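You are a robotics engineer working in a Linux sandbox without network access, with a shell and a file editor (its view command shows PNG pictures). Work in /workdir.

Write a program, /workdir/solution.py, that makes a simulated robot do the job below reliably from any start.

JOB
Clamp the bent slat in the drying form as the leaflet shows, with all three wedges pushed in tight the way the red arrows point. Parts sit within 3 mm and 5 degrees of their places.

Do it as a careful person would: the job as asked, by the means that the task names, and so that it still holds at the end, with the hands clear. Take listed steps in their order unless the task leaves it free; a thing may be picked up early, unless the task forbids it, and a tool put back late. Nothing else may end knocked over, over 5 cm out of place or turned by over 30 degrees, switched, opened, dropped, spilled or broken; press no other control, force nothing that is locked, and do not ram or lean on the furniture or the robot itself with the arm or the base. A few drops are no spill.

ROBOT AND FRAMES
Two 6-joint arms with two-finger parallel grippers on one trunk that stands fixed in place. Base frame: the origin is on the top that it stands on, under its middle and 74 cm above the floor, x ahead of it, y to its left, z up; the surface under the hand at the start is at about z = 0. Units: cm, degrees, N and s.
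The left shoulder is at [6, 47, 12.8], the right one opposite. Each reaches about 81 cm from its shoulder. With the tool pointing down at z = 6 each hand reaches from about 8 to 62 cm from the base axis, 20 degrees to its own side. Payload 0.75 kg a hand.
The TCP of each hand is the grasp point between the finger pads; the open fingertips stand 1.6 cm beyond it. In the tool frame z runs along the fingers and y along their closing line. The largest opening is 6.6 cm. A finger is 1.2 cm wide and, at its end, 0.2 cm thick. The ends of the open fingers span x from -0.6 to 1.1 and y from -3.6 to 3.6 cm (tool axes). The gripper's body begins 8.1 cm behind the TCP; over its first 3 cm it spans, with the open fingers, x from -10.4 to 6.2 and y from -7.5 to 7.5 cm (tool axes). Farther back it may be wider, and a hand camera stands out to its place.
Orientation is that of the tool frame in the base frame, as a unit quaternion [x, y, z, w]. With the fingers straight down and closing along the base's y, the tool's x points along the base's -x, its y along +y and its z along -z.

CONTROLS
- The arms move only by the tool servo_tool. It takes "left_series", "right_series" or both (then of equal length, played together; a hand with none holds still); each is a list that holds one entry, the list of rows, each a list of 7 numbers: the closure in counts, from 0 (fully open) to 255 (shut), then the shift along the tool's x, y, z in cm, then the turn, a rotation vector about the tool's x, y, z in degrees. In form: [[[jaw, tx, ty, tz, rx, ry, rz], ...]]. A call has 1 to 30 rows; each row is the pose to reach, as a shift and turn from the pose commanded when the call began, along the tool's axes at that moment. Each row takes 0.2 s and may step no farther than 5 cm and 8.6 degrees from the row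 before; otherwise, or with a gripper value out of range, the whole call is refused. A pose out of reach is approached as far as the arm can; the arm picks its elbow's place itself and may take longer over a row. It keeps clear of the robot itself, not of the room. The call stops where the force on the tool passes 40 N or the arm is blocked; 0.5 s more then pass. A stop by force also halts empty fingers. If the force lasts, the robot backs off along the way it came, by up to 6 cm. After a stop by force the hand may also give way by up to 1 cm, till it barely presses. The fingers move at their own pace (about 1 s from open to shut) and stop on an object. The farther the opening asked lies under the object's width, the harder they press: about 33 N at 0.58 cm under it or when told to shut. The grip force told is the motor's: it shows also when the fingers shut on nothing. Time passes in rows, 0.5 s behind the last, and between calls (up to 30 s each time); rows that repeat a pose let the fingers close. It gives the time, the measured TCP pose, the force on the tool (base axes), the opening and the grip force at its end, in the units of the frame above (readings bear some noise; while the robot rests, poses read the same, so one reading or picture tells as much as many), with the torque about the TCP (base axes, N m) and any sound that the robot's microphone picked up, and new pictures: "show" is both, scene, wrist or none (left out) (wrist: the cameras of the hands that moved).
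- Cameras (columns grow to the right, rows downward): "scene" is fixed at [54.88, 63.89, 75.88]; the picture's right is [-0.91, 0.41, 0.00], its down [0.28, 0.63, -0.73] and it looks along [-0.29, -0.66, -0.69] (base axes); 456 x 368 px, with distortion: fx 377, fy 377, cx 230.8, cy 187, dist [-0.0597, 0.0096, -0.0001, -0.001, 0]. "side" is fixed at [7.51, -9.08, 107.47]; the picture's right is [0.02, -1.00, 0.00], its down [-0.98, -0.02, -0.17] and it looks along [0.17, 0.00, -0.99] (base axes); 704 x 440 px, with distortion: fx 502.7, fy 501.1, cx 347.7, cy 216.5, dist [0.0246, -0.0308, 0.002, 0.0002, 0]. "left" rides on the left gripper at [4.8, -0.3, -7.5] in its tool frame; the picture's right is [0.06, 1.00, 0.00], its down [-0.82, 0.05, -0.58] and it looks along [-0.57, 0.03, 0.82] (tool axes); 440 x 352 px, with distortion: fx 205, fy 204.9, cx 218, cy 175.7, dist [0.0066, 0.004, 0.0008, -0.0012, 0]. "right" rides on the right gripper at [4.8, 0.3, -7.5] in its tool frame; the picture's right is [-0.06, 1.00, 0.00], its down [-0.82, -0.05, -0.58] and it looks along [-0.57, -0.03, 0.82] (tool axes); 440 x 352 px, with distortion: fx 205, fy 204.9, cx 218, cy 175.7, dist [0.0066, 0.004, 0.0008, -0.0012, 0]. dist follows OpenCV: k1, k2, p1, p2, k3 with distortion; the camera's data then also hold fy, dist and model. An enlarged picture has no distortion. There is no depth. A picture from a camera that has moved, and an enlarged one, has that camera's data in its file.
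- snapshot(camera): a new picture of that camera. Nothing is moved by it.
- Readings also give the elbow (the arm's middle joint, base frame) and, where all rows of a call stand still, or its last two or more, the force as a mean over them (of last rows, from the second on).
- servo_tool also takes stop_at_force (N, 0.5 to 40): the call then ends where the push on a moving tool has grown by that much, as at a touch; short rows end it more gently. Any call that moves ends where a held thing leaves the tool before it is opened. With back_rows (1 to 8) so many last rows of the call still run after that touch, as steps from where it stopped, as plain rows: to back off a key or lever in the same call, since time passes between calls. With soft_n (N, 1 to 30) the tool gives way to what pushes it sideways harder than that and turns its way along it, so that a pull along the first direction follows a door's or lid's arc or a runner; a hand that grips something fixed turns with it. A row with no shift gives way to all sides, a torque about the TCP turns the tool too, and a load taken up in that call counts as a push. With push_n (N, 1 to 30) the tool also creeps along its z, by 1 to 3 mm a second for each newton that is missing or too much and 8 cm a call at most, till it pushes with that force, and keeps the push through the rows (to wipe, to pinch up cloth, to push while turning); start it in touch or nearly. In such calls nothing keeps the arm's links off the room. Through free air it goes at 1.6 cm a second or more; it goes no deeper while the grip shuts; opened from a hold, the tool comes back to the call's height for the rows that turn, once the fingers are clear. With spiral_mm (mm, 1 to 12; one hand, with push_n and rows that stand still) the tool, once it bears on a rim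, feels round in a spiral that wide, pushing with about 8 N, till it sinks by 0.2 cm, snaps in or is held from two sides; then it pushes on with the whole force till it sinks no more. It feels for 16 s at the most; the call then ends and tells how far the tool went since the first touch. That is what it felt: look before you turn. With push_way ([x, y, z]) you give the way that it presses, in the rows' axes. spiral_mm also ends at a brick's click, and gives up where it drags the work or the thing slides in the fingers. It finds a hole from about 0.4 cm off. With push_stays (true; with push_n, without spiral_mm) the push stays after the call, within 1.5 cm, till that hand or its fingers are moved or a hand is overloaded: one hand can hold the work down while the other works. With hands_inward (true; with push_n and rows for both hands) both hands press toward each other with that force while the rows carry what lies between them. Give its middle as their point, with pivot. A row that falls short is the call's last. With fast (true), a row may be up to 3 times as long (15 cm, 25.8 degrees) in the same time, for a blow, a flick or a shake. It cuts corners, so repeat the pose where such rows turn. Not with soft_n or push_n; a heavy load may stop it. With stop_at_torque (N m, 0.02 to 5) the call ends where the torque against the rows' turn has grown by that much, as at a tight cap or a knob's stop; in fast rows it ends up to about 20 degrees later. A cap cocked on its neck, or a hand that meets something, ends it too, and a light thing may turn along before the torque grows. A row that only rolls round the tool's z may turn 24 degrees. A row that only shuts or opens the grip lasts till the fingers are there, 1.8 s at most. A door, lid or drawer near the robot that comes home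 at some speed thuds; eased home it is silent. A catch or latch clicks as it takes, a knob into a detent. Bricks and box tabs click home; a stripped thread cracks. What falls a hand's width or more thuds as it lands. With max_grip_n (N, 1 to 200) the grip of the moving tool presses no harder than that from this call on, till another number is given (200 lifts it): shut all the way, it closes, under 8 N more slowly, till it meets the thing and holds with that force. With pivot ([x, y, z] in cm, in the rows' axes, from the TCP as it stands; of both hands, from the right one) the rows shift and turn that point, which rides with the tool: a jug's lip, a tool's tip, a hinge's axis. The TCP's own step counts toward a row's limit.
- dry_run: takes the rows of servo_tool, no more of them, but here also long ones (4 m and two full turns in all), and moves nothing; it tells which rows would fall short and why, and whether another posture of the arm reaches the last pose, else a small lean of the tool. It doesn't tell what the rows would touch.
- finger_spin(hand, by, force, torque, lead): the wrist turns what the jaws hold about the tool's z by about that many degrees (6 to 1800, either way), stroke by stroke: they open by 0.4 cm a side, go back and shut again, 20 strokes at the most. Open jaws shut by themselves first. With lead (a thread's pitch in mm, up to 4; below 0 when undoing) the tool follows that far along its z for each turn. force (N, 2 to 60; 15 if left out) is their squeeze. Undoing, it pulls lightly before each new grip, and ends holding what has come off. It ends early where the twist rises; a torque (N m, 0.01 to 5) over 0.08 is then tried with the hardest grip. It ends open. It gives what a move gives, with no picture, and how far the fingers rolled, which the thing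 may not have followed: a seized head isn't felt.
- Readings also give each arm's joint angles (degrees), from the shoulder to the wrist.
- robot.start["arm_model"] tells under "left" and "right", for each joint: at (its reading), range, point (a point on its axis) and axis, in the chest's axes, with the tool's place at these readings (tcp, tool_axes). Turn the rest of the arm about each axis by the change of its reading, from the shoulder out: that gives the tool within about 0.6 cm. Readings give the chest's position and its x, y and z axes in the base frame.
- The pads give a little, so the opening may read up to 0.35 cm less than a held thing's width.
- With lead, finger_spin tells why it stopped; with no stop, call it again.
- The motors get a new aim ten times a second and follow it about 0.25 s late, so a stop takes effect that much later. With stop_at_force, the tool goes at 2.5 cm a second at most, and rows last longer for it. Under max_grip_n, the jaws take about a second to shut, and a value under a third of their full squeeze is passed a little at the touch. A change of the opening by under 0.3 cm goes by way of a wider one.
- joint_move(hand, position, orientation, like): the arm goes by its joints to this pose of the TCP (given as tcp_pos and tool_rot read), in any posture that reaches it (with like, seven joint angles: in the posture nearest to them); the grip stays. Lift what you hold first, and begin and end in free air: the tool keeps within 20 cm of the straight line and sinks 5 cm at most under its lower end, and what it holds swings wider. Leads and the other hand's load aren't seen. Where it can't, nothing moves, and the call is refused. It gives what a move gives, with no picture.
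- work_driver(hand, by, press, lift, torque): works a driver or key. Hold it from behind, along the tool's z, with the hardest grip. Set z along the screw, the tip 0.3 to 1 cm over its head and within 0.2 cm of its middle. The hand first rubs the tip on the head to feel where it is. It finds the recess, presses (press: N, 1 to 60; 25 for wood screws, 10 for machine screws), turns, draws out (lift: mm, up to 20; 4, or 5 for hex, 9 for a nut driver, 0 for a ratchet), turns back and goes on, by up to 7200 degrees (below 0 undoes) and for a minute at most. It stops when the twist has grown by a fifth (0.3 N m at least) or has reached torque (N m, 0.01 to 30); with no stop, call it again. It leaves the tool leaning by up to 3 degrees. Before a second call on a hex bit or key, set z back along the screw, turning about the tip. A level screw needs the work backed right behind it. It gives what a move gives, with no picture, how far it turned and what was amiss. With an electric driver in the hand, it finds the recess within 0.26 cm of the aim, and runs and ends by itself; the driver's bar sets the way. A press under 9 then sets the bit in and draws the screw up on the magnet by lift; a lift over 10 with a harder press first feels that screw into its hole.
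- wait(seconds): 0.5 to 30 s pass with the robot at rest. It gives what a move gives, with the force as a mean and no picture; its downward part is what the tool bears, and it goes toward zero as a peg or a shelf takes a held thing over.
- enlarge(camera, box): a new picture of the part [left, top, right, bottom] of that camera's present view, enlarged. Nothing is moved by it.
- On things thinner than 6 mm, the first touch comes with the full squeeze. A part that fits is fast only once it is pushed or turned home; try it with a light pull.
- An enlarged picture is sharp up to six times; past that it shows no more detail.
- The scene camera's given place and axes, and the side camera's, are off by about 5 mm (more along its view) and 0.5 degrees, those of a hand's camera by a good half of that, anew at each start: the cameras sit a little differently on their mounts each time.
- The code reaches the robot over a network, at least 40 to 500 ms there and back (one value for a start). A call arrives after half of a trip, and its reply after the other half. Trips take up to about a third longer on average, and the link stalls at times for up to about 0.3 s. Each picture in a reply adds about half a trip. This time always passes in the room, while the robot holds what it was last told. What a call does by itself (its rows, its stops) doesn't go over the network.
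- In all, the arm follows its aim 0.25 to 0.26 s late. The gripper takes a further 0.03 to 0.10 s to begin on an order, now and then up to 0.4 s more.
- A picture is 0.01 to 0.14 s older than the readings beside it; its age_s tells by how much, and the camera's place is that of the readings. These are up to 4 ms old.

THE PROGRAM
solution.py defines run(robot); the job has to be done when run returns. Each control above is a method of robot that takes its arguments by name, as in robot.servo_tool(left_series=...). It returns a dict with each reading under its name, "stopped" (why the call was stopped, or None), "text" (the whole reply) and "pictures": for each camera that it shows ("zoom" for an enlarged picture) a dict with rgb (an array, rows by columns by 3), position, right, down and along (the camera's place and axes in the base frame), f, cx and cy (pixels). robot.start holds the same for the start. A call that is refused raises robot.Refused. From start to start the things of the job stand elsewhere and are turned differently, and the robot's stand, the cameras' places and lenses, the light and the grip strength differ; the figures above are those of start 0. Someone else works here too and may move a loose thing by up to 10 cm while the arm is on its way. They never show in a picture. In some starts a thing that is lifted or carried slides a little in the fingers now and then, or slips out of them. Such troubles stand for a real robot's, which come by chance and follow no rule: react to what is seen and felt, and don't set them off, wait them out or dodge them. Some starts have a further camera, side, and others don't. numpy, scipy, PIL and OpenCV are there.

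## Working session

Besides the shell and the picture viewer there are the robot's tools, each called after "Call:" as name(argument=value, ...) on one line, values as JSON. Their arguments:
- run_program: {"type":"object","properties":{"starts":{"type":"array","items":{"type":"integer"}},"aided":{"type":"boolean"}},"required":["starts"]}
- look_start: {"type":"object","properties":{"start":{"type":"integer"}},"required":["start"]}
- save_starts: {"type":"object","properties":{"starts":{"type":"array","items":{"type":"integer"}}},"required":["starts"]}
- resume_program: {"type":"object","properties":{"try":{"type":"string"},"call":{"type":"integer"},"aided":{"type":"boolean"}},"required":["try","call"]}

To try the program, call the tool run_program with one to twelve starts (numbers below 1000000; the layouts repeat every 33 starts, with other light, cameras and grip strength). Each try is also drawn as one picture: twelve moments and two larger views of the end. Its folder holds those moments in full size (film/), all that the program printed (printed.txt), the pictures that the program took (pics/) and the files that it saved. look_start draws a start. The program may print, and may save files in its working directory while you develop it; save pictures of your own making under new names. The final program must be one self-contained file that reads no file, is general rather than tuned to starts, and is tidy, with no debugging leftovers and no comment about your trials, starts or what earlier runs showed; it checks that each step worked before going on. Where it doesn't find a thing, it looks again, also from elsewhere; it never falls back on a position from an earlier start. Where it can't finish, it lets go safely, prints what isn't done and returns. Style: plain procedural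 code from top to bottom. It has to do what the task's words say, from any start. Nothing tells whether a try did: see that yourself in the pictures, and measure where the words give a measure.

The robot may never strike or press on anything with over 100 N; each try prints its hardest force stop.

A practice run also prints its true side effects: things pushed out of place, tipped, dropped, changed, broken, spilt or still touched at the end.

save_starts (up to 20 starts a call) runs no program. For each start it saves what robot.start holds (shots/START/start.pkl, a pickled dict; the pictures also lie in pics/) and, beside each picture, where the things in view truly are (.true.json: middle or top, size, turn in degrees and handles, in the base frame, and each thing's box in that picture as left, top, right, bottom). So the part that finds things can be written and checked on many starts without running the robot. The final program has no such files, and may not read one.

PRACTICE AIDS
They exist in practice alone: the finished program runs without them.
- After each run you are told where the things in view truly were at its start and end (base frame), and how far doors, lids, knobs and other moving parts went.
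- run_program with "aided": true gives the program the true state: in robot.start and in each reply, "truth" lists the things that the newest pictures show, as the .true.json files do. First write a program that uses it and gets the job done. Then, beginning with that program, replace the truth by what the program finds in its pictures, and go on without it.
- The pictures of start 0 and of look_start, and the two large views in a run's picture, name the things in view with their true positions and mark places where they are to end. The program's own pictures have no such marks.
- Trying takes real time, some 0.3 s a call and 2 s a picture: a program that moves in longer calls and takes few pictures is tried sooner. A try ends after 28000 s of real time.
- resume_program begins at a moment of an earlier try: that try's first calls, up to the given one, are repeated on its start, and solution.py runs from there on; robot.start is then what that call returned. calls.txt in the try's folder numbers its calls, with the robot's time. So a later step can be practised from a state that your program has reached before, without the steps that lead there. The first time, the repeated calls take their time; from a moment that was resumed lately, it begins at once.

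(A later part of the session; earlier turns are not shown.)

Call:
run_program(starts=[133,134,135,136,137,138,139,140,141,142,143,144])

```text
start 133: the program ran to its end; ended at 926 s after 666 calls; force stops 0; side effects: none; picture: runs/069_start133/film.png
truly, at the start (base frame, cm): bent slat middle [30.4, 16.4, 2.6], turned -162.0 degrees; curved clamping block middle [32.4, 33.7, 1.5], turned -8.0 degrees; bench dog middle [48.5, -20.8, 1.2], turned -89.0 degrees; wedge middle [21.7, -38.4, 2.1], turned -46.0 degrees; bench dog middle [47.6, -30.3, 3.8], turned -77.0 degrees; wedge middle [21.1, -22.0, 2.1], turned -100.0 degrees; bench dog middle [47.5, -13.0, 3.8], turned -175.0 degrees; wedge middle [41.4, -45.1, 2.1], turned -72.0 degrees; dog stand middle [35.0, -35.0, 1.3], turned -90.0 degrees; leaflet middle [62.2, -12.7, 13.3], turned -90.0 degrees
truly, at the end (base frame, cm): bent slat middle [36.5, -11.4, 5.4], turned -90.0 degrees; curved clamping block middle [35.0, -11.3, 4.3], turned -90.0 degrees; bench dog middle [31.0, -22.4, 4.6], turned -21.0 degrees; wedge middle [33.0, -21.8, 4.9], turned -78.0 degrees; bench dog middle [31.1, 0.0, 4.6], turned -124.0 degrees; wedge middle [31.4, -11.4, 4.9], turned -96.0 degrees; bench dog middle [29.3, -11.3, 4.6], turned 150.0 degrees; wedge middle [33.1, -0.8, 4.9], turned -114.0 degrees; dog stand middle [35.0, -35.0, 1.3], turned -90.0 degrees; wide splat middle [31.2, 54.7, 1.0], turned -1.0 degrees; narrow slat middle [22.5, 54.7, 1.0], turned 2.0 degrees; narrow slat middle [39.7, 54.7, 1.0], turned -3.0 degrees
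the slat is clamped

start 134: the program ran to its end; ended at 1122 s after 679 calls; force stops 0; side effects: none; picture: runs/069_start134/film.png
truly, at the start (base frame, cm): bent slat middle [39.9, 10.2, 2.6], turned 135.0 degrees; curved clamping block middle [31.2, 32.0, 1.5], turned 178.0 degrees; bench dog middle [10.2, -31.5, 3.8], turned 96.0 degrees; wedge middle [21.2, -56.9, 2.1], turned -83.0 degrees; bench dog middle [49.2, -9.9, 1.2], turned -89.0 degrees; wedge middle [17.6, -8.2, 2.1], turned -9.0 degrees; bench dog middle [21.4, -18.9, 3.8], turned -94.0 degrees; wedge middle [30.9, -53.9, 2.1], turned 167.0 degrees; dog stand middle [35.0, -35.0, 1.3], turned -90.0 degrees; leaflet middle [62.7, -11.5, 13.3], turned -90.0 degrees
truly, at the end (base frame, cm): bent slat middle [36.5, -11.3, 5.4], turned -90.0 degrees; curved clamping block middle [35.0, -11.6, 4.3], turned -90.0 degrees; bench dog middle [29.3, -11.3, 4.6], turned -100.0 degrees; wedge middle [31.4, -11.3, 4.9], turned -96.0 degrees; bench dog middle [30.9, -22.4, 4.6], turned -8.0 degrees; wedge middle [33.1, -0.8, 4.9], turned -114.0 degrees; bench dog middle [31.1, -0.1, 4.6], turned 176.0 degrees; wedge middle [33.0, -21.8, 4.9], turned -78.0 degrees; dog stand middle [35.0, -35.0, 1.3], turned -90.0 degrees; wide splat middle [31.2, 54.7, 1.0], turned -1.0 degrees; narrow slat middle [39.7, 54.7, 1.0], turned -3.0 degrees; round peg middle [47.0, 54.0, 2.3], turned -90.0 degrees; peg stand middle [47.0, 56.5, 0.9], turned -90.0 degrees
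the slat is clamped

start 135: the program ran to its end; ended at 838 s after 621 calls; force stops 0; side effects: none; picture: runs/069_start135/film.png
truly, at the start (base frame, cm): bent slat middle [31.7, 23.7, 2.6], turned 173.0 degrees; curved clamping block middle [47.4, 42.5, 1.5], turned 28.0 degrees; bench dog middle [20.5, -20.8, 1.2], turned 106.0 degrees; wedge middle [22.0, -39.7, 2.1], turned -154.0 degrees; bench dog middle [8.1, -20.7, 3.8], turned -50.0 degrees; wedge middle [10.0, -6.6, 2.1], turned -133.0 degrees; bench dog middle [20.7, 6.5, 3.8], turned -157.0 degrees; wedge middle [31.2, -36.2, 2.1], turned -86.0 degrees; dog stand middle [35.0, -25.0, 1.3], turned -90.0 degrees; leaflet middle [56.3, -10.1, 13.3], turned -94.0 degrees
truly, at the end (base frame, cm): bent slat middle [36.5, -1.3, 5.4], turned -90.0 degrees; curved clamping block middle [35.0, -1.4, 4.3], turned -90.0 degrees; bench dog middle [31.0, -12.4, 4.6], turned -134.0 degrees; wedge middle [33.0, -11.8, 4.9], turned -78.0 degrees; bench dog middle [29.3, -1.2, 4.6], turned 27.0 degrees; wedge middle [33.1, 9.2, 4.9], turned -114.0 degrees; bench dog middle [31.1, 10.0, 4.6], turned 11.0 degrees; wedge middle [31.4, -1.3, 4.9], turned -96.0 degrees; dog stand middle [35.0, -25.0, 1.3], turned -90.0 degrees; wide splat middle [31.2, 64.7, 1.0], turned -1.0 degrees; narrow slat middle [22.5, 64.7, 1.0], turned 2.0 degrees; narrow slat middle [39.7, 64.7, 1.0], turned -3.0 degrees; round peg middle [47.0, 64.0, 2.3], turned -90.0 degrees; peg stand middle [47.0, 66.5, 0.9], turned -90.0 degrees; round peg middle [47.0, 69.0, 2.3], turned -90.0 degrees
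the slat is clamped

start 136: the program ran to its end; ended at 900 s after 585 calls; force stops 1, the hardest at 43 N; side effects: none; picture: runs/069_start136/film.png
truly, at the start (base frame, cm): bent slat middle [23.2, 21.7, 2.6], turned -169.0 degrees; curved clamping block middle [33.6, 34.6, 1.5], turned 170.0 degrees; bench dog middle [35.7, -20.9, 3.8], turned -180.0 degrees; wedge middle [35.4, -33.8, 2.1], turned 148.0 degrees; bench dog middle [50.0, -28.5, 3.8], turned 148.0 degrees; wedge middle [45.7, -39.6, 2.1], turned -52.0 degrees; bench dog middle [15.6, -16.5, 3.8], turned -48.0 degrees; wedge middle [49.1, -11.3, 2.1], turned 86.0 degrees; leaflet middle [62.7, -1.3, 13.3], turned -90.0 degrees; dog stand middle [35.0, -25.0, 1.3], turned -90.0 degrees
truly, at the end (base frame, cm): bent slat middle [36.5, -1.5, 5.4], turned -90.0 degrees; curved clamping block middle [35.0, -1.3, 4.3], turned -90.0 degrees; bench dog middle [29.3, -1.2, 4.6], turned -21.0 degrees; wedge middle [31.4, -1.3, 4.9], turned -96.0 degrees; bench dog middle [31.0, -12.4, 4.6], turned 75.0 degrees; wedge middle [33.1, 9.2, 4.9], turned -114.0 degrees; bench dog middle [31.1, 9.9, 4.6], turned 69.0 degrees; wedge middle [33.0, -11.9, 4.9], turned -78.0 degrees; dog stand middle [35.0, -25.0, 1.3], turned -90.0 degrees; wide splat middle [31.2, 64.7, 1.0], turned -1.0 degrees; narrow slat middle [22.5, 64.7, 1.0], turned 2.0 degrees; narrow slat middle [39.7, 64.7, 1.0], turned -3.0 degrees; round peg middle [47.0, 64.0, 2.3], turned -90.0 degrees; peg stand middle [47.0, 66.5, 0.9], turned -90.0 degrees; round peg middle [47.0, 69.0, 2.3], turned -90.0 degrees
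the slat is clamped

start 137: the program ran to its end; ended at 1032 s after 625 calls; force stops 0; side effects: none; picture: runs/069_start137/film.png
truly, at the start (base frame, cm): bent slat middle [29.0, 24.0, 2.6], turned 23.0 degrees; curved clamping block middle [43.9, 42.8, 1.5], turned 4.0 degrees; bench dog middle [52.6, -33.7, 3.8], turned 85.0 degrees; wedge middle [57.1, -25.4, 2.1], turned 26.0 degrees; bench dog middle [19.9, -3.1, 3.8], turned 6.0 degrees; wedge middle [24.7, -39.3, 2.1], turned 147.0 degrees; bench dog middle [31.5, -22.3, 3.4], turned 22.0 degrees; wedge middle [17.7, -21.4, 2.1], turned -31.0 degrees; leaflet middle [60.7, 7.8, 13.3], turned -90.0 degrees; dog stand middle [35.0, -25.0, 1.3], turned -90.0 degrees
truly, at the end (base frame, cm): bent slat middle [36.5, -1.5, 5.4], turned -90.0 degrees; curved clamping block middle [35.0, -1.3, 4.3], turned -90.0 degrees; bench dog middle [29.3, -1.3, 4.6], turned 82.0 degrees; wedge middle [31.4, -1.4, 4.9], turned -96.0 degrees; bench dog middle [31.1, 9.9, 4.6], turned 80.0 degrees; wedge middle [33.0, -11.9, 4.9], turned -78.0 degrees; bench dog middle [31.0, -12.5, 4.6], turned 122.0 degrees; wedge middle [33.1, 9.2, 4.9], turned -114.0 degrees; dog stand middle [35.0, -25.0, 1.3], turned -90.0 degrees; wide splat middle [31.2, 64.7, 1.0], turned -1.0 degrees; narrow slat middle [22.5, 64.7, 1.0], turned 2.0 degrees; narrow slat middle [39.7, 64.7, 1.0], turned -3.0 degrees; round peg middle [47.0, 64.0, 2.3], turned -90.0 degrees; peg stand middle [47.0, 66.5, 0.9], turned -90.0 degrees; round peg middle [47.0, 69.0, 2.3], turned -90.0 degrees
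the slat is clamped

start 138: the program ran to its end; ended at 871 s after 608 calls; force stops 0; side effects: none; picture: runs/069_start138/film.png
truly, at the start (base frame, cm): bent slat middle [33.6, 21.4, 2.6], turned -8.0 degrees; curved clamping block middle [33.6, 40.9, 1.5], turned 28.0 degrees; bench dog middle [47.3, -42.2, 3.8], turned 176.0 degrees; wedge middle [30.0, -40.8, 2.1], turned -171.0 degrees; bench dog middle [13.0, -24.0, 3.8], turned 69.0 degrees; wedge middle [52.9, -30.8, 2.1], turned 24.0 degrees; bench dog middle [48.5, -3.6, 3.8], turned 40.0 degrees; wedge middle [49.1, -13.7, 2.1], turned -103.0 degrees; dog stand middle [35.0, -25.0, 1.3], turned -90.0 degrees; leaflet middle [62.7, -1.5, 13.3], turned -90.0 degrees
truly, at the end (base frame, cm): bent slat middle [36.5, -1.7, 5.4], turned -90.0 degrees; curved clamping block middle [35.0, -1.7, 4.3], turned -90.0 degrees; bench dog middle [29.3, -1.2, 4.6], turned 141.0 degrees; wedge middle [31.4, -1.3, 4.9], turned -95.0 degrees; bench dog middle [31.1, 10.0, 4.6], turned 170.0 degrees; wedge middle [33.0, -11.9, 4.9], turned -77.0 degrees; bench dog middle [30.9, -12.4, 4.6], turned -11.0 degrees; wedge middle [33.1, 9.2, 4.9], turned -113.0 degrees; dog stand middle [35.0, -25.0, 1.3], turned -90.0 degrees; wide splat middle [31.2, 64.7, 1.0], turned -1.0 degrees; narrow slat middle [22.5, 64.7, 1.0], turned 2.0 degrees; narrow slat middle [39.7, 64.7, 1.0], turned -3.0 degrees; round peg middle [47.0, 64.0, 2.3], turned -90.0 degrees; peg stand middle [47.0, 66.5, 0.9], turned -90.0 degrees; round peg middle [47.0, 69.0, 2.3], turned -90.0 degrees
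the slat is clamped

start 139: the program ran to its end; ended at 1177 s after 660 calls; force stops 0; side effects: none; picture: runs/069_start139/film.png
truly, at the start (base frame, cm): bent slat middle [36.0, 22.5, 2.6], turned -173.0 degrees; curved clamping block middle [43.6, 38.8, 1.5], turned -17.0 degrees; bench dog middle [24.5, -15.8, 3.8], turned -104.0 degrees; wedge middle [37.9, -42.3, 2.1], turned 67.0 degrees; bench dog middle [48.6, -4.6, 3.8], turned -50.0 degrees; wedge middle [18.5, -25.0, 2.1], turned -156.0 degrees; bench dog middle [19.1, -11.2, 3.8], turned -174.0 degrees; wedge middle [28.3, -37.3, 2.1], turned 153.0 degrees; dog stand middle [35.0, -25.0, 1.3], turned -90.0 degrees; leaflet middle [62.7, -1.5, 13.3], turned -90.0 degrees
truly, at the end (base frame, cm): bent slat middle [36.5, -1.4, 5.4], turned -90.0 degrees; curved clamping block middle [35.0, -1.3, 4.3], turned -90.0 degrees; bench dog middle [29.3, -1.2, 4.6], turned 165.0 degrees; wedge middle [33.0, -11.9, 4.9], turned -78.0 degrees; bench dog middle [31.0, -12.4, 4.6], turned -99.0 degrees; wedge middle [33.1, 9.3, 4.9], turned -114.0 degrees; bench dog middle [31.1, 10.0, 4.6], turned -102.0 degrees; wedge middle [31.4, -1.3, 4.9], turned -96.0 degrees; dog stand middle [35.0, -25.0, 1.3], turned -90.0 degrees; wide splat middle [31.2, 64.7, 1.0], turned -1.0 degrees; narrow slat middle [22.5, 64.7, 1.0], turned 2.0 degrees; narrow slat middle [39.7, 64.7, 1.0], turned -3.0 degrees; round peg middle [47.0, 64.0, 2.3], turned -90.0 degrees; peg stand middle [47.0, 66.5, 0.9], turned -90.0 degrees; round peg middle [47.0, 69.0, 2.3], turned -90.0 degrees
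the slat is clamped

start 140: the program ran to its end; ended at 918 s after 622 calls; force stops 0; side effects: none; picture: runs/069_start140/film.png
truly, at the start (base frame, cm): bent slat middle [37.5, 19.6, 2.6], turned 11.0 degrees; curved clamping block middle [37.0, 35.1, 1.5], turned -19.0 degrees; bench dog middle [19.2, -24.9, 3.8], turned -172.0 degrees; wedge middle [46.8, -28.7, 2.1], turned -88.0 degrees; bench dog middle [21.3, 1.9, 3.8], turned 103.0 degrees; wedge middle [28.0, -32.0, 2.1], turned 32.0 degrees; bench dog middle [53.4, -36.4, 3.8], turned 121.0 degrees; wedge middle [23.8, -41.6, 2.1], turned -59.0 degrees; dog stand middle [35.0, -25.0, 1.3], turned -90.0 degrees; leaflet middle [62.7, -1.5, 13.3], turned -90.0 degrees
truly, at the end (base frame, cm): bent slat middle [36.5, -1.7, 5.4], turned -90.0 degrees; curved clamping block middle [35.0, -1.5, 4.3], turned -90.0 degrees; bench dog middle [29.3, -1.2, 4.6], turned -134.0 degrees; wedge middle [33.1, 9.2, 4.9], turned -114.0 degrees; bench dog middle [31.1, 9.9, 4.6], turned -146.0 degrees; wedge middle [33.0, -11.9, 4.9], turned -78.0 degrees; bench dog middle [31.0, -12.4, 4.6], turned 79.0 degrees; wedge middle [31.4, -1.4, 4.9], turned -96.0 degrees; dog stand middle [35.0, -25.0, 1.3], turned -90.0 degrees; wide splat middle [31.2, 64.7, 1.0], turned -1.0 degrees; narrow slat middle [22.5, 64.7, 1.0], turned 2.0 degrees; narrow slat middle [39.7, 64.7, 1.0], turned -3.0 degrees; round peg middle [47.0, 64.0, 2.3], turned -90.0 degrees; peg stand middle [47.0, 66.5, 0.9], turned -90.0 degrees
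the slat is clamped

start 141: the program ran to its end; ended at 934 s after 640 calls; force stops 0; side effects: none; picture: runs/069_start141/film.png
truly, at the start (base frame, cm): bent slat middle [46.1, 22.9, 2.6], turned -176.0 degrees; curved clamping block middle [38.1, 43.4, 1.5], turned -12.0 degrees; bench dog middle [15.8, -22.2, 3.8], turned 95.0 degrees; wedge middle [59.6, -35.4, 2.1], turned 140.0 degrees; bench dog middle [18.4, 2.6, 3.8], turned 147.0 degrees; wedge middle [35.9, -37.2, 2.1], turned 53.0 degrees; bench dog middle [18.5, -35.4, 3.8], turned 84.0 degrees; wedge middle [51.1, -30.0, 2.1], turned -44.0 degrees; dog stand middle [35.0, -25.0, 1.3], turned -90.0 degrees; leaflet middle [62.1, -3.2, 13.3], turned -89.0 degrees
truly, at the end (base frame, cm): bent slat middle [36.5, -1.4, 5.4], turned -90.0 degrees; curved clamping block middle [35.0, -1.3, 4.3], turned -90.0 degrees; bench dog middle [29.3, -1.2, 4.6], turned -146.0 degrees; wedge middle [33.0, -11.9, 4.9], turned -78.0 degrees; bench dog middle [31.1, 9.9, 4.6], turned 147.0 degrees; wedge middle [31.4, -1.2, 4.9], turned -96.0 degrees; bench dog middle [31.0, -12.5, 4.6], turned -89.0 degrees; wedge middle [33.1, 9.2, 4.9], turned -114.0 degrees; dog stand middle [35.0, -25.0, 1.3], turned -90.0 degrees; wide splat middle [31.2, 64.7, 1.0], turned -1.0 degrees; narrow slat middle [22.5, 64.7, 1.0], turned 2.0 degrees; narrow slat middle [39.7, 64.7, 1.0], turned -3.0 degrees; peg stand middle [47.0, 66.5, 0.9], turned -90.0 degrees
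the slat is clamped

start 142: the program ran to its end; ended at 773 s after 569 calls; force stops 0; side effects: none; picture: runs/069_start142/film.png
truly, at the start (base frame, cm): bent slat middle [28.0, 13.2, 2.6], turned -171.0 degrees; curved clamping block middle [29.0, 33.1, 1.5], turned 1.0 degrees; bench dog middle [46.1, -11.1, 3.8], turned 33.0 degrees; wedge middle [40.2, -47.2, 2.1], turned 51.0 degrees; bench dog middle [19.7, -18.2, 3.8], turned -38.0 degrees; wedge middle [10.9, -31.6, 2.1], turned 12.0 degrees; bench dog middle [9.3, -17.6, 3.8], turned -58.0 degrees; wedge middle [20.8, -35.5, 2.1], turned 33.0 degrees; dog stand middle [35.0, -35.0, 1.3], turned -90.0 degrees; leaflet middle [60.8, -13.2, 13.3], turned -92.0 degrees
truly, at the end (base frame, cm): bent slat middle [36.5, -11.3, 5.4], turned -90.0 degrees; curved clamping block middle [35.0, -11.5, 4.3], turned -90.0 degrees; bench dog middle [30.9, -22.4, 4.6], turned 10.0 degrees; wedge middle [33.0, -21.9, 4.9], turned -78.0 degrees; bench dog middle [29.3, -11.2, 4.6], turned -146.0 degrees; wedge middle [33.1, -0.8, 4.9], turned -113.0 degrees; bench dog middle [31.1, -0.1, 4.6], turned 33.0 degrees; wedge middle [31.4, -11.3, 4.9], turned -95.0 degrees; dog stand middle [35.0, -35.0, 1.3], turned -90.0 degrees; wide splat middle [31.2, 54.7, 1.0], turned -1.0 degrees; narrow slat middle [22.5, 54.7, 1.0], turned 2.0 degrees; narrow slat middle [39.7, 54.7, 1.0], turned -3.0 degrees; peg stand middle [47.0, 56.5, 0.9], turned -90.0 degrees
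the slat is clamped

start 143: the program ran to its end; ended at 1039 s after 620 calls; force stops 0; side effects: none; picture: runs/069_start143/film.png
truly, at the start (base frame, cm): bent slat middle [35.8, 23.0, 2.6], turned 177.0 degrees; curved clamping block middle [31.9, 35.7, 1.5], turned -176.0 degrees; bench dog middle [45.8, -35.7, 3.8], turned -110.0 degrees; wedge middle [-1.1, -10.9, 2.1], turned 122.0 degrees; bench dog middle [42.4, -29.6, 3.8], turned 98.0 degrees; wedge middle [28.7, -35.4, 2.1], turned -4.0 degrees; bench dog middle [37.3, -37.4, 3.8], turned -72.0 degrees; wedge middle [20.1, -38.1, 2.1], turned 167.0 degrees; round peg middle [37.0, 64.0, 2.3], turned -90.0 degrees; peg stand middle [37.0, 66.5, 0.9], turned -90.0 degrees; narrow slat middle [29.7, 64.7, 1.0], turned -3.0 degrees; round peg middle [37.0, 69.0, 2.3], turned -90.0 degrees; wide splat middle [21.2, 64.7, 1.0], turned -1.0 degrees; dog stand middle [25.0, -25.0, 1.3], turned -90.0 degrees; narrow slat middle [12.5, 64.7, 1.0], turned 2.0 degrees; leaflet middle [48.3, -4.3, 13.3], turned -83.0 degrees
truly, at the end (base frame, cm): bent slat middle [26.5, -1.4, 5.4], turned -90.0 degrees; curved clamping block middle [25.0, -1.7, 4.3], turned -90.0 degrees; bench dog middle [21.1, 9.9, 4.6], turned -156.0 degrees; wedge middle [21.4, -1.3, 4.9], turned -95.0 degrees; bench dog middle [21.0, -12.4, 4.6], turned 22.0 degrees; wedge middle [23.1, 9.2, 4.9], turned -113.0 degrees; bench dog middle [19.3, -1.2, 4.6], turned -101.0 degrees; wedge middle [23.0, -11.9, 4.9], turned -77.0 degrees; dog stand middle [25.0, -25.0, 1.3], turned -90.0 degrees; narrow slat middle [29.7, 64.7, 1.0], turned -3.0 degrees; wide splat middle [21.2, 64.7, 1.0], turned -1.0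 degrees; peg stand middle [37.0, 66.5, 0.9], turned -90.0 degrees; round peg middle [37.0, 69.0, 2.3], turned -90.0 degrees; narrow slat middle [12.5, 64.7, 1.0], turned 2.0 degrees
the slat is clamped

start 144: the program ran to its end; ended at 978 s after 617 calls; force stops 0; side effects: none; picture: runs/069_start144/film.png
truly, at the start (base frame, cm): bent slat middle [26.2, 26.6, 2.6], turned 172.0 degrees; curved clamping block middle [42.1, 42.8, 1.5], turned -21.0 degrees; bench dog middle [39.1, -38.5, 3.8], turned 155.0 degrees; wedge middle [22.9, -32.2, 2.1], turned 10.0 degrees; bench dog middle [51.4, -32.7, 3.8], turned 52.0 degrees; wedge middle [23.6, -16.9, 2.1], turned -125.0 degrees; bench dog middle [21.0, 4.4, 3.8], turned -159.0 degrees; wedge middle [53.4, -43.1, 2.1], turned 108.0 degrees; leaflet middle [58.8, -4.2, 13.3], turned -95.0 degrees; dog stand middle [35.0, -25.0, 1.3], turned -90.0 degrees
truly, at the end (base frame, cm): bent slat middle [36.5, -1.5, 5.4], turned -90.0 degrees; curved clamping block middle [35.0, -1.7, 4.3], turned -90.0 degrees; bench dog middle [29.3, -1.3, 4.6], turned 161.0 degrees; wedge middle [33.0, -11.9, 4.9], turned -77.0 degrees; bench dog middle [31.0, -12.4, 4.6], turned -48.0 degrees; wedge middle [31.4, -1.3, 4.9], turned -95.0 degrees; bench dog middle [31.1, 9.9, 4.6], turned -13.0 degrees; wedge middle [33.1, 9.2, 4.9], turned -113.0 degrees; dog stand middle [35.0, -25.0, 1.3], turned -90.0 degrees; wide splat middle [31.2, 64.7, 1.0], turned -1.0 degrees; narrow slat middle [22.5, 64.7, 1.0], turned 2.0 degrees; narrow slat middle [39.7, 64.7, 1.0], turned -3.0 degrees; peg stand middle [47.0, 66.5, 0.9], turned -90.0 degrees
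the slat is clamped
```

```bash
cd /workdir
ls runs/069_start136 | head -20; head -5 runs/069_start136/calls.txt | cut -c1-300; grep -n -i "stop" runs/069_start136/calls.txt | cut -c1-200 | head -20; for s in 133 134 135 136 137 138 139 140 141 142 143 144; do echo $s; cat runs/069_start$s/printed.txt; done
```

```text
calls.txt
film
film.png
pics
printed.txt
solution.py
1 0.9 s joint_move
2 4.7 s servo_tool
3 5.7 s joint_move
4 7.5 s servo_tool
5 7.7 s snapshot
133
the slat is clamped
134
the slat is clamped
135
the slat is clamped
136
the slat is clamped
137
the slat is clamped
138
the slat is clamped
139
the slat is clamped
140
the slat is clamped
141
the slat is clamped
142
the slat is clamped
143
the slat is clamped
144
the slat is clamped
```

View /workdir/runs/069_start136/film.png

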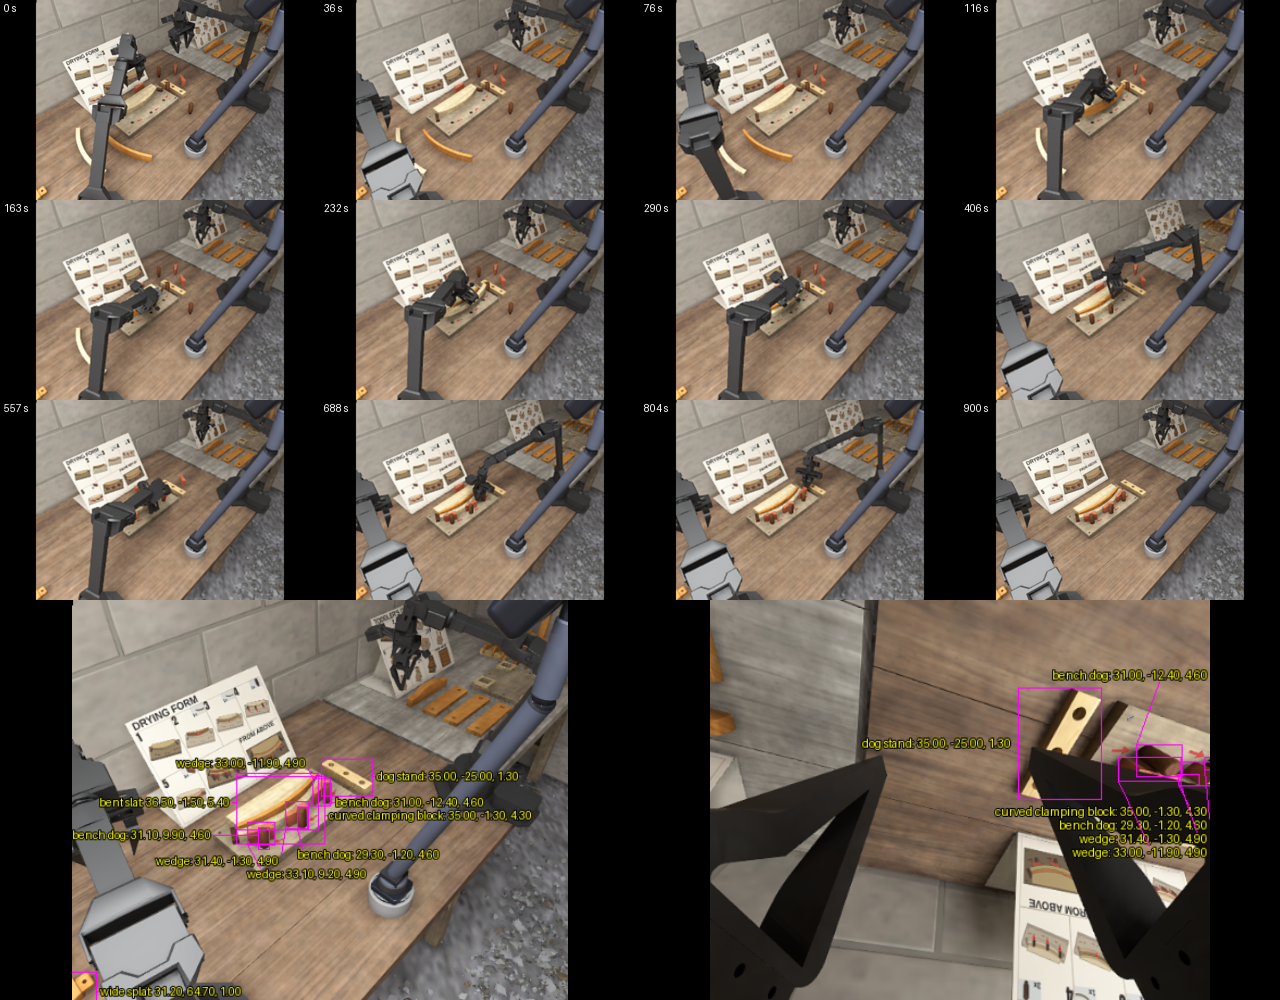

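```bash
cd /workdir && cat src/20_arm.py | sed -n 1,330p
```

```text
# ---------------------------------------------------------------- the arms and their calibration
# Joints: heading, shoulder, elbow, forearm roll, wrist pitch, tool spin.
# The calibration holds the form's x, y, z and yaw, then for each arm six joint offsets and its camera's mount error.

SHOULDER = {"left": np.array([6, 47, 12.8]), "right": np.array([6, -47, 12.8])}
UPPER_ARM, FOREARM, HAND_LENGTH, ELBOW_BEND = 30.6, 30.0, 20.0, 11.25
JOINT_LOW, JOINT_HIGH = np.array([-150, -98, 31, -110, 18, -166]), np.array([150, 67, 168, 110, 121, 166])
OFFSETS = {"left": slice(4, 10), "right": slice(16, 22)}
MOUNT = {"left": slice(10, 16), "right": slice(22, 28)}
CALIBRATION_SPREAD = np.array([20, 20, 0.15, 30] + 2 * [1.0, 0.5, 0.5, 2.5, 2.5, 2.5, 0.2, 0.2, 0.4, 0.25, 0.25, 0.25])
OTHER = {"left": "right", "right": "left"}
FULL_OPENING = 6.6
FINGERTIP = np.array([0.37, 0, 1.53])
CAMERA = np.array([4.8, 0, -7.5])

WORLD = {}


def elbow_of(hand, joints):
    return SHOULDER[hand] + rot_z(joints[0]) @ rot_y(joints[1] + ELBOW_BEND)[:, 2] * UPPER_ARM


def forward(hand, joints):
    forearm = rot_z(joints[0]) @ rot_y(joints[1] + joints[2])
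    axes = forearm @ rot_z(joints[3]) @ rot_y(joints[4]) @ rot_z(joints[5])
    return pose(axes, elbow_of(hand, joints) + forearm[:, 2] * FOREARM + axes[:, 2] * HAND_LENGTH)


def inverse(hand, tool):
    """Joint angles for a tool pose; out of reach, the elbow comes out straight."""
    wrist = tool[:3, 3] - HAND_LENGTH * tool[:3, 2] - SHOULDER[hand]
    out, far = np.hypot(*wrist[:2]), norm(wrist)
    cosine = (UPPER_ARM ** 2 + far ** 2 - FOREARM ** 2) / (2 * UPPER_ARM * far)
    upper = np.arctan2(out, wrist[2]) - np.arccos(min(1, cosine))
    fore = np.degrees(np.arctan2(out - UPPER_ARM * np.sin(upper), wrist[2] - UPPER_ARM * np.cos(upper)))
    upper, heading = np.degrees(upper) - ELBOW_BEND, bearing(wrist)
    rest = (rot_z(heading) @ rot_y(fore)).T @ tool[:3, :3]
    pitch = np.degrees(np.arccos(np.clip(rest[2, 2], -1, 1)))
    return np.array([heading, upper, fore - upper, bearing(rest[:, 2]), pitch, bearing([-rest[2, 0], rest[2, 1]])])


def joint_margin(hand, tool):
    """Degrees left to the nearest joint limit; below zero where the pose is out of reach."""
    joints = inverse(hand, tool) - WORLD["calibration"][OFFSETS[hand]]
    return min((joints - JOINT_LOW).min(), (JOINT_HIGH - joints).min())


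def correction(hand, joints, calibration):
    """Turns a pose as read at these joint angles into the true one."""
    return forward(hand, joints + calibration[OFFSETS[hand]]) @ inv(forward(hand, joints))


def read_pose(hand, reply):
    return pose(Rotation.from_quat(reply[hand + "_tool_rot"]).as_matrix(), reply[hand + "_tcp_pos"])


def tool_pose(hand):
    read = read_pose(hand, WORLD["reply"])
    return correction(hand, inverse(hand, read), WORLD["calibration"]) @ read


def opening(hand):
    return WORLD["reply"][hand + "_grip_width"]


def form_pose(calibration=None):
    calibration = WORLD["calibration"] if calibration is None else calibration
    return pose(rot_z(calibration[3]), calibration[:3])


def obstacles(skip=()):
    """The form and all things known, but for those held or named."""
    skip = [*skip, *WORLD["held"].values()]
    things = [{"kind": "form", "pose": form_pose()}] if WORLD["form_found"] else []
    return things + [thing for thing in WORLD["things"] if not any(thing is other for other in skip)]


# ---------------------------------------------------------------- clearance

def finger_section(z, width):
    """Least and greatest x, then inner and outer y, of a finger at a height z of the tool frame."""
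    back = min(FINGERTIP[2] - z, 5.0)
    return -0.12 - 0.5 * back, 0.86 + 0.3 * back, width / 2 + 0.07 * back, width / 2 + 0.15 + 0.47 * back


def finger_points(width):
    points = []
    for z in (FINGERTIP[2], 1.0, 0.4, -0.3, -1.2, -2.3, -3.5, -5.2):
        x0, x1, inner, outer = finger_section(z, width)
        points += [[x, side * y, z] for x in np.linspace(x0, x1, 3 if z > 0 else 4)
                   for y in (inner, outer) for side in (1, -1)]
    return np.array(points)


BODY_BALLS = np.array(
    [[x, y, z, 1.2] for x in (-2.4, -0.5, 1.4) for y in np.linspace(-6.5, 6.5, 8) for z in (-8.3, -10.3)]
    + [[x, y, z, 1.3] for x, z in ((-9.3, -9.3), (-7, -10.5), (-7.5, -12.5), (-5, -11.5)) for y in (-1.3, 1.3)]
    + [[5, 0, -8.3, 1.4], [3.5, 0, -8.6, 1.0]] + [[0, 0, z, 4.0] for z in (-14, -17, -20)])
HAND_CORE = np.array([[-0.5, 0, -1], [0.3, 4, -5.6], [0.3, -4, -5.6], [-2.2, 0, -9.7], [-5.7, 0, -13]])


def arm_balls(hand, tool, width):
    """The fingers, hand and forearm as rows of centre and radius."""
    elbow, wrist = elbow_of(hand, inverse(hand, tool)), apply(tool, [0, 0, -HAND_LENGTH])
    fingers = apply(tool, finger_points(width))
    return np.r_[np.c_[fingers, np.zeros(len(fingers))], np.c_[apply(tool, BODY_BALLS[:, :3]), BODY_BALLS[:, 3]],
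                 np.c_[np.linspace(elbow, wrist, 6)[:-1], np.full(5, 4.0)]]


def room_distance(points):
    """Distance from the table, the wall behind the leaflet, the arms' feet and the trunk, which leans back."""
    gaps = [points[:, 2] - WORLD["calibration"][2], WORLD["wall"] - points[:, 0]]
    posts = [(0, 0, 5.8, 9.0), (2 - 0.31 * points[:, 2], 0, 3.3, 80.0)]
    posts += [(6, y, radius, top) for y in (47, -47) for radius, top in ((10.3, 2.0), (6.8, 16.0))]
    for x, y, radius, top in posts:
        gaps.append(np.maximum(np.hypot(points[:, 0] - x, points[:, 1] - y) - radius, points[:, 2] - top))
    return np.min(gaps, axis=0)


def balls_clearance(balls, things):
    gaps = np.min([room_distance(balls[:, :3])] + [distance_to(thing, balls[:, :3]) for thing in things], axis=0)
    return (gaps - balls[:, 3]).min()


def arms_apart(hand, tool, other_tool):
    """Gap between the two arms, with each hand taken as a few large balls."""
    spots = np.array([[0, 0, -2, 4.0], [0, 4, -7, 4.5], [0, -4, -7, 4.5],
                      [-7, 0, -11, 4.5], [2, 0, -9, 4.5], [0, 0, -15, 4.5]])
    both = []
    for side, placed in ((hand, tool), (OTHER[hand], other_tool)):
        forearm = np.linspace(elbow_of(side, inverse(side, placed)), apply(placed, [0, 0, -HAND_LENGTH]), 6)
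        both.append(np.r_[np.c_[apply(placed, spots[:, :3]), spots[:, 3]], np.c_[forearm, np.full(6, 4.5)]])
    return (norm(both[0][:, None, :3] - both[1][:, :3], axis=2) - both[0][:, 3:] - both[1][:, 3]).min()


def clearance(hand, tool, width):
    """Least gap around the arm, and what it holds, at a pose on its way."""
    balls = arm_balls(hand, tool, width)
    held = WORLD["held"].get(hand)
    if held:
        points = apply(tool @ held["in_hand"], SHAPES[held["kind"]]["edges"][::3, :3])
        balls = np.r_[balls, np.c_[points, np.zeros(len(points))]]
    return min(balls_clearance(balls, obstacles()), arms_apart(hand, tool, tool_pose(OTHER[hand])))


# ---------------------------------------------------------------- motion

def sag_and_play(hand, joints):
    """How far each joint's command must lead it to bear the arm's weight, and how much more to overcome friction."""
    upper, fore = np.sin(np.radians([joints[1] + ELBOW_BEND, joints[1] + joints[2]]))
    load = 0.008 * (3 * UPPER_ARM * upper + 2 * FOREARM * fore)
    sag = np.array([0, -1.21 * load, -0.5, 0, 0, 0]) + WORLD["arms"][hand]["bias"]
    return sag, np.array([0.12, 0.14 + 0.68 * abs(load), 0.35, 0.1, 0.16, 0.15])


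def resting_command(hand):
    """The command that would hold the arm where it is read to be."""
    joints = inverse(hand, read_pose(hand, WORLD["reply"]))
    return forward(hand, joints + sag_and_play(hand, joints)[0])


def limited_rows(start, goals):
    """Goals with poses put in between wherever one row would step too far."""
    rows = []
    for goal in goals:
        step = untwist(inv(start) @ goal)
        count = int(max(norm(step[:3]) / 4.8, norm(step[3:]) / 8.2)) + 1
        rows += [start @ twist(step * (k + 1) / count) for k in range(count)]
        start = goal
    return rows


def send(hand, goals):
    """Plays commanded poses and keeps track of where the command stands afterwards."""
    arm = WORLD["arms"][hand]
    goals, jaw = limited_rows(arm["command"], goals), int(round(255 * (1 - arm["jaw"] / FULL_OPENING)))
    while goals:
        rows = [untwist(inv(arm["command"]) @ goal) for goal in goals[:30]]
        count = next((k for k, row in enumerate(rows) if norm(row[3:]) > 160), len(rows))
        series = [[[jaw, *map(float, row)] for row in rows[:count]]]
        reply = WORLD["reply"] = WORLD["robot"].servo_tool(**{hand + "_series": series})
        read, played, goals = read_pose(hand, reply), [arm["command"]] + goals[:count], goals[count:]
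        arm["command"] = played[-1].copy()
        if reply["stopped"]:
            line = [a @ twist(untwist(inv(a) @ b) * share) for a, b in zip(played, played[1:])
                    for share in np.linspace(0, 1, 5)]
            arm["command"] = min(line, key=lambda goal: norm(untwist(inv(goal) @ read) * [1, 1, 1, 0.3, 0.3, 0.3]))
            arm["in_step"], goals = False, []
        miss = untwist(inv(arm["command"]) @ read)
        if "out of reach" in reply["text"] or norm(miss[:3]) > 4 or norm(miss[3:]) > 6:
            arm["command"], arm["in_step"], goals = resting_command(hand), False, []
    return reply


def get_in_step(hand):
    """In free air, makes the command known again: rows count from it, and a stop leaves it uncertain."""
    arm = WORLD["arms"][hand]
    if not arm["in_step"]:
        arm["bias"] = np.zeros(6)
        command = resting_command(hand)
        try:
            WORLD["reply"] = WORLD["robot"].joint_move(
                hand=hand, position=command[:3, 3].tolist(), like=list(WORLD["reply"][hand + "_joint angles"]),
                orientation=Rotation.from_matrix(command[:3, :3]).as_quat().tolist())
            arm["command"], arm["in_step"] = command, True
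        except WORLD["robot"].Refused as refusal:
            print("the command stays as estimated:", refusal)


def drive(hand, path, free=True):
    """Moves through true poses, leading each joint by its sag and play; in free air it learns what is left over."""
    arm = WORLD["arms"][hand]
    start = joints = inverse(hand, read_pose(hand, WORLD["reply"]))
    sag, play = sag_and_play(hand, joints)
    lead = np.clip((inverse(hand, arm["command"]) - joints - sag) / play, -1, 1)
    goals = []
    for tool in path:
        wanted = inverse(hand, tool) - WORLD["calibration"][OFFSETS[hand]]
        lead, joints = np.clip(lead + (wanted - joints) / 0.12, -1, 1), wanted
        sag, play = sag_and_play(hand, joints)
        goals.append(forward(hand, joints + sag + lead * play))
    reply = send(hand, goals)
    if free and arm["in_step"]:
        reached = inverse(hand, read_pose(hand, reply))
        lag = inverse(hand, arm["command"]) - reached - sag
        moved = (abs(lead) == 1) & (abs(reached - start) > 0.15) & (abs(joints - start) < 12)
        change = np.where(moved, 0.7 * (lag - lead * play), np.clip(0, lag - play, lag + play))
        arm["bias"] = np.clip(arm["bias"] + change, -2, 2)
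    return reply


def eased(length):
    """Shares of a way for each row, slow at both ends; length is the number of rows at full speed."""
    count = int(1.4 * length) + 2
    t = np.arange(1, count + 1) / count
    return t * t * (3 - 2 * t)


def straight(start, goal, step):
    way = untwist(inv(start) @ goal)
    return [start @ twist(way * share) for share in eased(max(norm(way[:3]) / step, norm(way[3:]) / 6))]


def move(hand, goal, step=2.0, free=True):
    return drive(hand, straight(tool_pose(hand), goal, step), free)


def feel_down(hand, goal, beyond, step=0.35, up=np.array([0, 0, 1.0])):
    """Sinks to a pose and beyond it, but no farther than the tool follows; gives how far above the pose it stays."""
    def left():
        return (tool_pose(hand) - goal)[:3, 3] @ up

    for height in np.arange(-beyond, left() - 0.1, step)[::-1]:
        reply = drive(hand, [shift(height * up) @ goal] * 2, False)
        if reply["stopped"] or left() - height > (0.5 if reply[hand + "_contact_force"][2] > 4.5 else 1.1):
            break
    return left()


def settle(hand, goal, tolerance=0.1, point=FINGERTIP, tries=6):
    """Corrects in free air till a point of the tool is within tolerance sideways; gives the miss that is left."""
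    for attempt in range(tries + 1):
        miss = apply(goal, point) - apply(tool_pose(hand), point)
        size = norm(miss * [1, 1, 0.5])
        if size < tolerance or attempt == tries:
            return size
        drive(hand, [goal])


def set_jaw(hand, width):
    arm = WORLD["arms"][hand]
    arm["jaw"] = float(np.clip(width, 0, FULL_OPENING))
    return send(hand, [arm["command"]] * 3)


def way_state(hand, tool):
    """Wrist centre, yaw (unwound as the tool's spin joint has it) and tilt: the terms in which ways are laid."""
    level = tool[:3, :3] @ pointing_down(0).T
    yaw = bearing([level[0, 0] + level[1, 1], level[1, 0] - level[0, 1]])
    joints = inverse(hand, tool)
    yaw = joints[0] - joints[5] + wrap(yaw - joints[0] + joints[5])
    tilt = Rotation.from_matrix(pointing_down(yaw).T @ tool[:3, :3]).as_rotvec(degrees=True)
    return np.r_[apply(tool, [0, 0, -HAND_LENGTH]), yaw, tilt[:2]]


def way_pose(state):
    axes = pointing_down(state[3]) @ rot_vec([*state[4:], 0])
    return pose(axes, state[:3] + HAND_LENGTH * axes[:, 2])


def raised(hand, state, height):
    """The state with its wrist at least that high, drawn in towards the shoulder where the reach asks for it."""
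    wrist = np.r_[state[:2], max(state[2], height)] - SHOULDER[hand]
    wrist[:2] *= min(1, np.sqrt(max(59.0 ** 2 - wrist[2] ** 2, 1)) / norm(wrist[:2]))
    return np.r_[wrist + SHOULDER[hand], state[3:]]


def way_through(states):
    states = np.array(states)
    steps = np.diff(states, axis=0)
    lengths = np.maximum((norm(steps[:, :3], axis=1) + 0.35 * norm(steps[:, 4:], axis=1)) / 4.2,
                         norm(steps[:, 3:], axis=1) / 7.5)
    marks = np.r_[0, np.cumsum(lengths + 1e-6)]
    return [way_pose(np.array([np.interp(share * marks[-1], marks, column) for column in states.T]))
            for share in eased(marks[-1])]


def simple_ways(hand, first, last):
    """Ways of growing height that turn the tool all along or halfway, then such as turn it over either end."""
    for at_ends, height in itertools.product((False, True), (0, 31, 34, 37, 41, 46, 52)):
        rise, fall = raised(hand, first, height), raised(hand, last, height)
        middle = (rise + fall)[:3] / 2
        middle[:2] = SHOULDER[hand][:2] + 36 * unit(middle[:2] - SHOULDER[hand][:2])
        for spot in (fall[:3], rise[:3]) if at_ends else (None, middle):
            turn = [] if spot is None else [np.r_[spot, first[3:]], np.r_[spot, last[3:]]]
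            yield way_through([first, rise, *turn, fall, last])


def ways_round_trunk(hand, first, last):
    """Ways that at either end step away from the trunk and then draw in towards the arm's own shoulder."""
    for height, aside, radius in itertools.product((29, 34, 41), (0, 5, 10), (30, 23)):
        legs = []
        for end in (first, last):
            up = raised(hand, end, height)
            off = raised(hand, up + np.r_[aside * (norm(up[:2]) < 24) * unit(up[:2]), np.zeros(4)], height)
            near = SHOULDER[hand][:2] + radius * unit(off[:2] - SHOULDER[hand][:2])
            legs.append([end, up, off, np.r_[near, off[2:]]])
        yield way_through(legs[0] + legs[1][::-1])
```

```bash
cd /workdir && awk '{printf "%s:%s%s ", $1, $2, substr($4,1,2)} NR%14==0{print ""}' runs/069_start136/calls.txt; ls runs/069_start136/pics | wc -l
```

```text
1:0.9jo 2:4.7se 3:5.7jo 4:7.5se 5:7.7sn 6:12.3se 7:12.5sn 8:18.1se 9:18.4sn 10:21.7se 11:22.0sn 12:23.6se 13:26.7se 14:27.0sn 
15:30.6se 16:30.8sn 17:35.7se 18:36.0sn 19:39.1se 20:39.4sn 21:41.7se 22:42.0sn 23:44.1se 24:44.4sn 25:46.7se 26:47.0sn 27:50.7se 28:54.3se 
29:54.6sn 30:58.8se 31:59.0sn 32:64.4se 33:64.7sn 34:68.0se 35:68.3sn 36:69.8se 37:72.8se 38:73.1sn 39:75.7se 40:75.9sn 41:78.2se 42:78.5sn 
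43:81.2se 44:81.5sn 45:91.8se 46:95.2se 47:95.5sn 48:97.5se 49:99.1se 50:99.4sn 51:100.8se 52:101.9se 53:103.1se 54:104.2se 55:105.4se 56:106.6se 
57:108.3se 58:110.2se 59:114.6se 60:114.9sn 61:116.4se 62:118.2se 63:119.1se 64:120.3se 65:121.4se 66:122.6se 67:123.7se 68:125.7se 69:128.5se 70:130.5se 
71:136.7se 72:137.0sn 73:138.7se 74:141.5se 75:141.7sn 76:144.2se 77:145.3se 78:146.3se 79:147.6se 80:148.7se 81:149.9se 82:151.1se 83:152.3se 84:153.5se 
85:154.6se 86:156.0se 87:157.8se 88:159.5se 89:161.3se 90:163.1se 91:164.8se 92:166.6se 93:167.8se 94:169.0se 95:170.2se 96:171.3se 97:172.5se 98:173.7se 
99:174.8se 100:176.2se 101:178.1se 102:180.3se 103:183.1se 104:183.4sn 105:185.5se 106:189.5se 107:189.8sn 108:191.8se 109:193.3se 110:193.6sn 111:195.4se 112:197.2se 
113:200.2se 114:200.5sn 115:202.1se 116:206.9se 117:207.2sn 118:209.4se 119:213.9se 120:214.2sn 121:216.2se 122:217.8se 123:218.0sn 124:219.4se 125:220.6se 126:221.7se 
127:222.9se 128:224.7se 129:226.4se 130:231.9se 131:232.2sn 132:233.8se 133:235.5se 134:236.5se 135:237.4se 136:238.6se 137:239.8se 138:241.0se 139:242.2se 140:243.8se 
141:246.4se 142:248.1se 143:252.7se 144:253.1sn 145:254.7se 146:256.8se 147:257.0sn 148:259.5se 149:260.7se 150:261.9se 151:263.1se 152:264.3se 153:265.4se 154:266.6se 
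155:267.7se 156:268.9se 157:270.4se 158:272.2se 159:274.0se 160:275.5se 161:277.3se 162:278.5se 163:279.7se 164:280.9se 165:282.0se 166:283.2se 167:284.4se 168:285.7se 
169:287.7se 170:289.9se 171:292.1se 172:292.3sn 173:298.5se 174:299.9se 175:305.1se 176:305.4sn 177:305.8en 178:307.6se 179:309.2se 180:309.4sn 181:310.0en 182:311.4se 
183:312.6se 184:313.8se 185:314.9se 186:316.1se 187:317.9se 188:319.6se 189:326.5se 190:326.8sn 191:327.3en 192:328.9se 193:330.3se 194:330.6sn 195:331.0en 196:332.9se 
197:334.3se 198:335.7se 199:336.9se 200:338.0se 201:339.2se 202:340.4se 203:341.6se 204:342.7se 205:343.0sn 206:343.4en 207:345.3se 208:347.9se 209:349.7se 210:351.5se 
211:351.8sn 212:352.2en 213:354.8se 214:361.6se 215:361.9sn 216:362.3en 217:364.2se 218:366.0se 219:366.3sn 220:366.7en 221:368.1se 222:369.3se 223:370.4se 224:371.6se 
225:372.8se 226:374.6se 227:376.4se 228:383.6se 229:386.0se 230:386.2sn 231:386.6en 232:388.1se 233:389.5se 234:389.8sn 235:390.2en 236:392.2se 237:393.5se 238:394.9se 
239:396.1se 240:397.2se 241:398.4se 242:399.5se 243:400.7se 244:401.0sn 245:401.4en 246:403.3se 247:405.9se 248:407.8se 249:409.6se 250:409.8sn 251:410.2en 252:412.2se 
253:415.8se 254:416.1sn 255:416.4en 256:418.4se 257:420.1se 258:420.4sn 259:420.8en 260:421.9se 261:422.9se 262:424.1se 263:425.3se 264:426.5se 265:427.6se 266:428.9se 
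267:429.8se 268:431.6se 269:433.3se 270:440.1se 271:440.4sn 272:440.7en 273:442.4se 274:443.8se 275:444.0sn 276:444.4en 277:446.4se 278:447.7se 279:448.9se 280:450.1se 
281:451.2se 282:452.4se 283:453.6se 284:454.7se 285:455.0sn 286:455.4en 287:457.4se 288:459.9se 289:461.8se 290:463.4se 291:463.7sn 292:464.1en 293:467.1se 294:473.1se 
295:473.4sn 296:473.8en 297:475.8se 298:477.4se 299:477.7sn 300:478.1en 301:479.4se 302:480.6se 303:481.7se 304:482.9se 305:484.0se 306:484.9se 307:486.5se 308:488.2se 
309:493.8se 310:494.0sn 311:494.4en 312:495.9se 313:497.1se 314:498.3se 315:499.5se 316:500.6se 317:501.8se 318:502.9se 319:504.1se 320:505.3se 321:506.5se 322:507.7se 
323:508.8se 324:509.8se 325:512.0se 326:513.2se 327:514.8se 328:517.1se 329:521.8se 330:523.1se 331:526.8se 332:527.0sn 333:527.4en 334:529.1se 335:531.3se 336:531.5sn 
337:532.0en 338:534.5se 339:539.5se 340:540.4se 341:541.6se 342:542.8se 343:543.9se 344:545.1se 345:546.3se 346:547.9se 347:549.4se 348:550.7se 349:551.9se 350:553.1se 
351:554.3se 352:555.5se 353:557.5se 354:559.7se 355:564.1se 356:564.4sn 357:564.9en 358:566.6se 359:569.0se 360:569.3sn 361:569.7en 362:572.2se 363:577.7se 364:578.6se 
365:579.8se 366:581.0se 367:582.1se 368:583.3se 369:584.5se 370:585.4se 371:586.4se 372:587.8se 373:589.0se 374:590.2se 375:591.4se 376:592.5se 377:593.7se 378:594.9se 
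379:596.9se 380:599.1se 381:603.5se 382:603.7sn 383:604.2en 384:605.9se 385:608.2se 386:608.5sn 387:609.0en 388:614.2se 389:615.9se 390:619.0se 391:619.2sn 392:619.6en 
393:621.6se 394:623.2se 395:623.4sn 396:623.9en 397:625.1se 398:626.2se 399:627.4se 400:628.5se 401:629.5se 402:631.3se 403:633.1se 404:639.9se 405:640.2sn 406:640.6en 
407:642.1se 408:643.3se 409:644.4se 410:645.6se 411:646.7se 412:647.9se 413:649.0se 414:650.2se 415:651.4se 416:652.5se 417:653.7se 418:654.9se 419:655.9se 420:658.0se 
421:659.2se 422:660.8se 423:663.2se 424:665.0se 425:669.1se 426:669.4sn 427:669.8en 428:671.5se 429:673.2se 430:673.5sn 431:673.9en 432:676.6se 433:683.2se 434:684.4se 
435:685.5se 436:686.7se 437:687.9se 438:689.1se 439:690.2se 440:691.2se 441:692.3se 442:693.9se 443:695.7se 444:696.8se 445:698.0se 446:699.2se 447:700.4se 448:701.5se 
449:702.7se 450:703.9se 451:705.9se 452:708.1se 453:712.3se 454:712.6sn 455:713.1en 456:714.7se 457:716.5se 458:716.8sn 459:717.2en 460:719.3se 461:724.2se 462:724.5sn 
463:724.9en 464:726.9se 465:728.5se 466:728.7sn 467:729.1en 468:730.3se 469:731.2se 470:732.4se 471:733.6se 472:734.8se 473:735.8se 474:736.8se 475:737.7se 476:739.5se 
477:741.3se 478:748.4se 479:751.7se 480:752.0sn 481:752.4en 482:754.0se 483:755.4se 484:756.3se 485:757.5se 486:758.7se 487:759.9se 488:761.1se 489:762.3se 490:763.5se 
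491:764.6se 492:765.8se 493:767.0se 494:768.2se 495:770.4se 496:771.6se 497:772.6se 498:775.0se 499:777.0se 500:778.0jo 501:782.0se 502:782.2sn 503:782.7en 504:784.5se 
505:786.9se 506:787.2sn 507:787.7en 508:790.2se 509:794.8se 510:796.0se 511:797.2se 512:798.4se 513:799.5se 514:800.7se 515:801.7se 516:802.7se 517:804.2se 518:805.8se 
519:807.5se 520:809.0se 521:810.2se 522:811.4se 523:812.6se 524:813.8se 525:815.0se 526:816.1se 527:817.3se 528:819.3se 529:821.5se 530:825.7se 531:825.9sn 532:826.4en 
533:828.1se 534:830.3se 535:830.5sn 536:831.0en 537:833.7se 538:835.1se 539:836.1jo 540:838.5se 541:838.7sn 542:840.4se 543:841.6se 544:841.9sn 545:843.6se 546:845.6se 
547:845.9sn 548:846.3en 549:848.0se 550:849.9se 551:850.2sn 552:850.7en 553:852.4se 554:854.4se 555:854.6sn 556:855.1en 557:858.6se 558:860.0se 559:860.9jo 560:864.3se 
561:864.6sn 562:865.0en 563:866.7se 564:868.9se 565:869.2sn 566:869.7en 567:871.4se 568:873.4se 569:873.6sn 570:874.1en 571:875.8se 572:877.6se 573:877.9sn 574:878.3en 
575:883.0se 576:884.4se 577:887.6se 578:887.9sn 579:888.4en 580:890.0se 581:892.4se 582:892.7sn 583:893.1en 584:896.0se 585:899.7se 282
```

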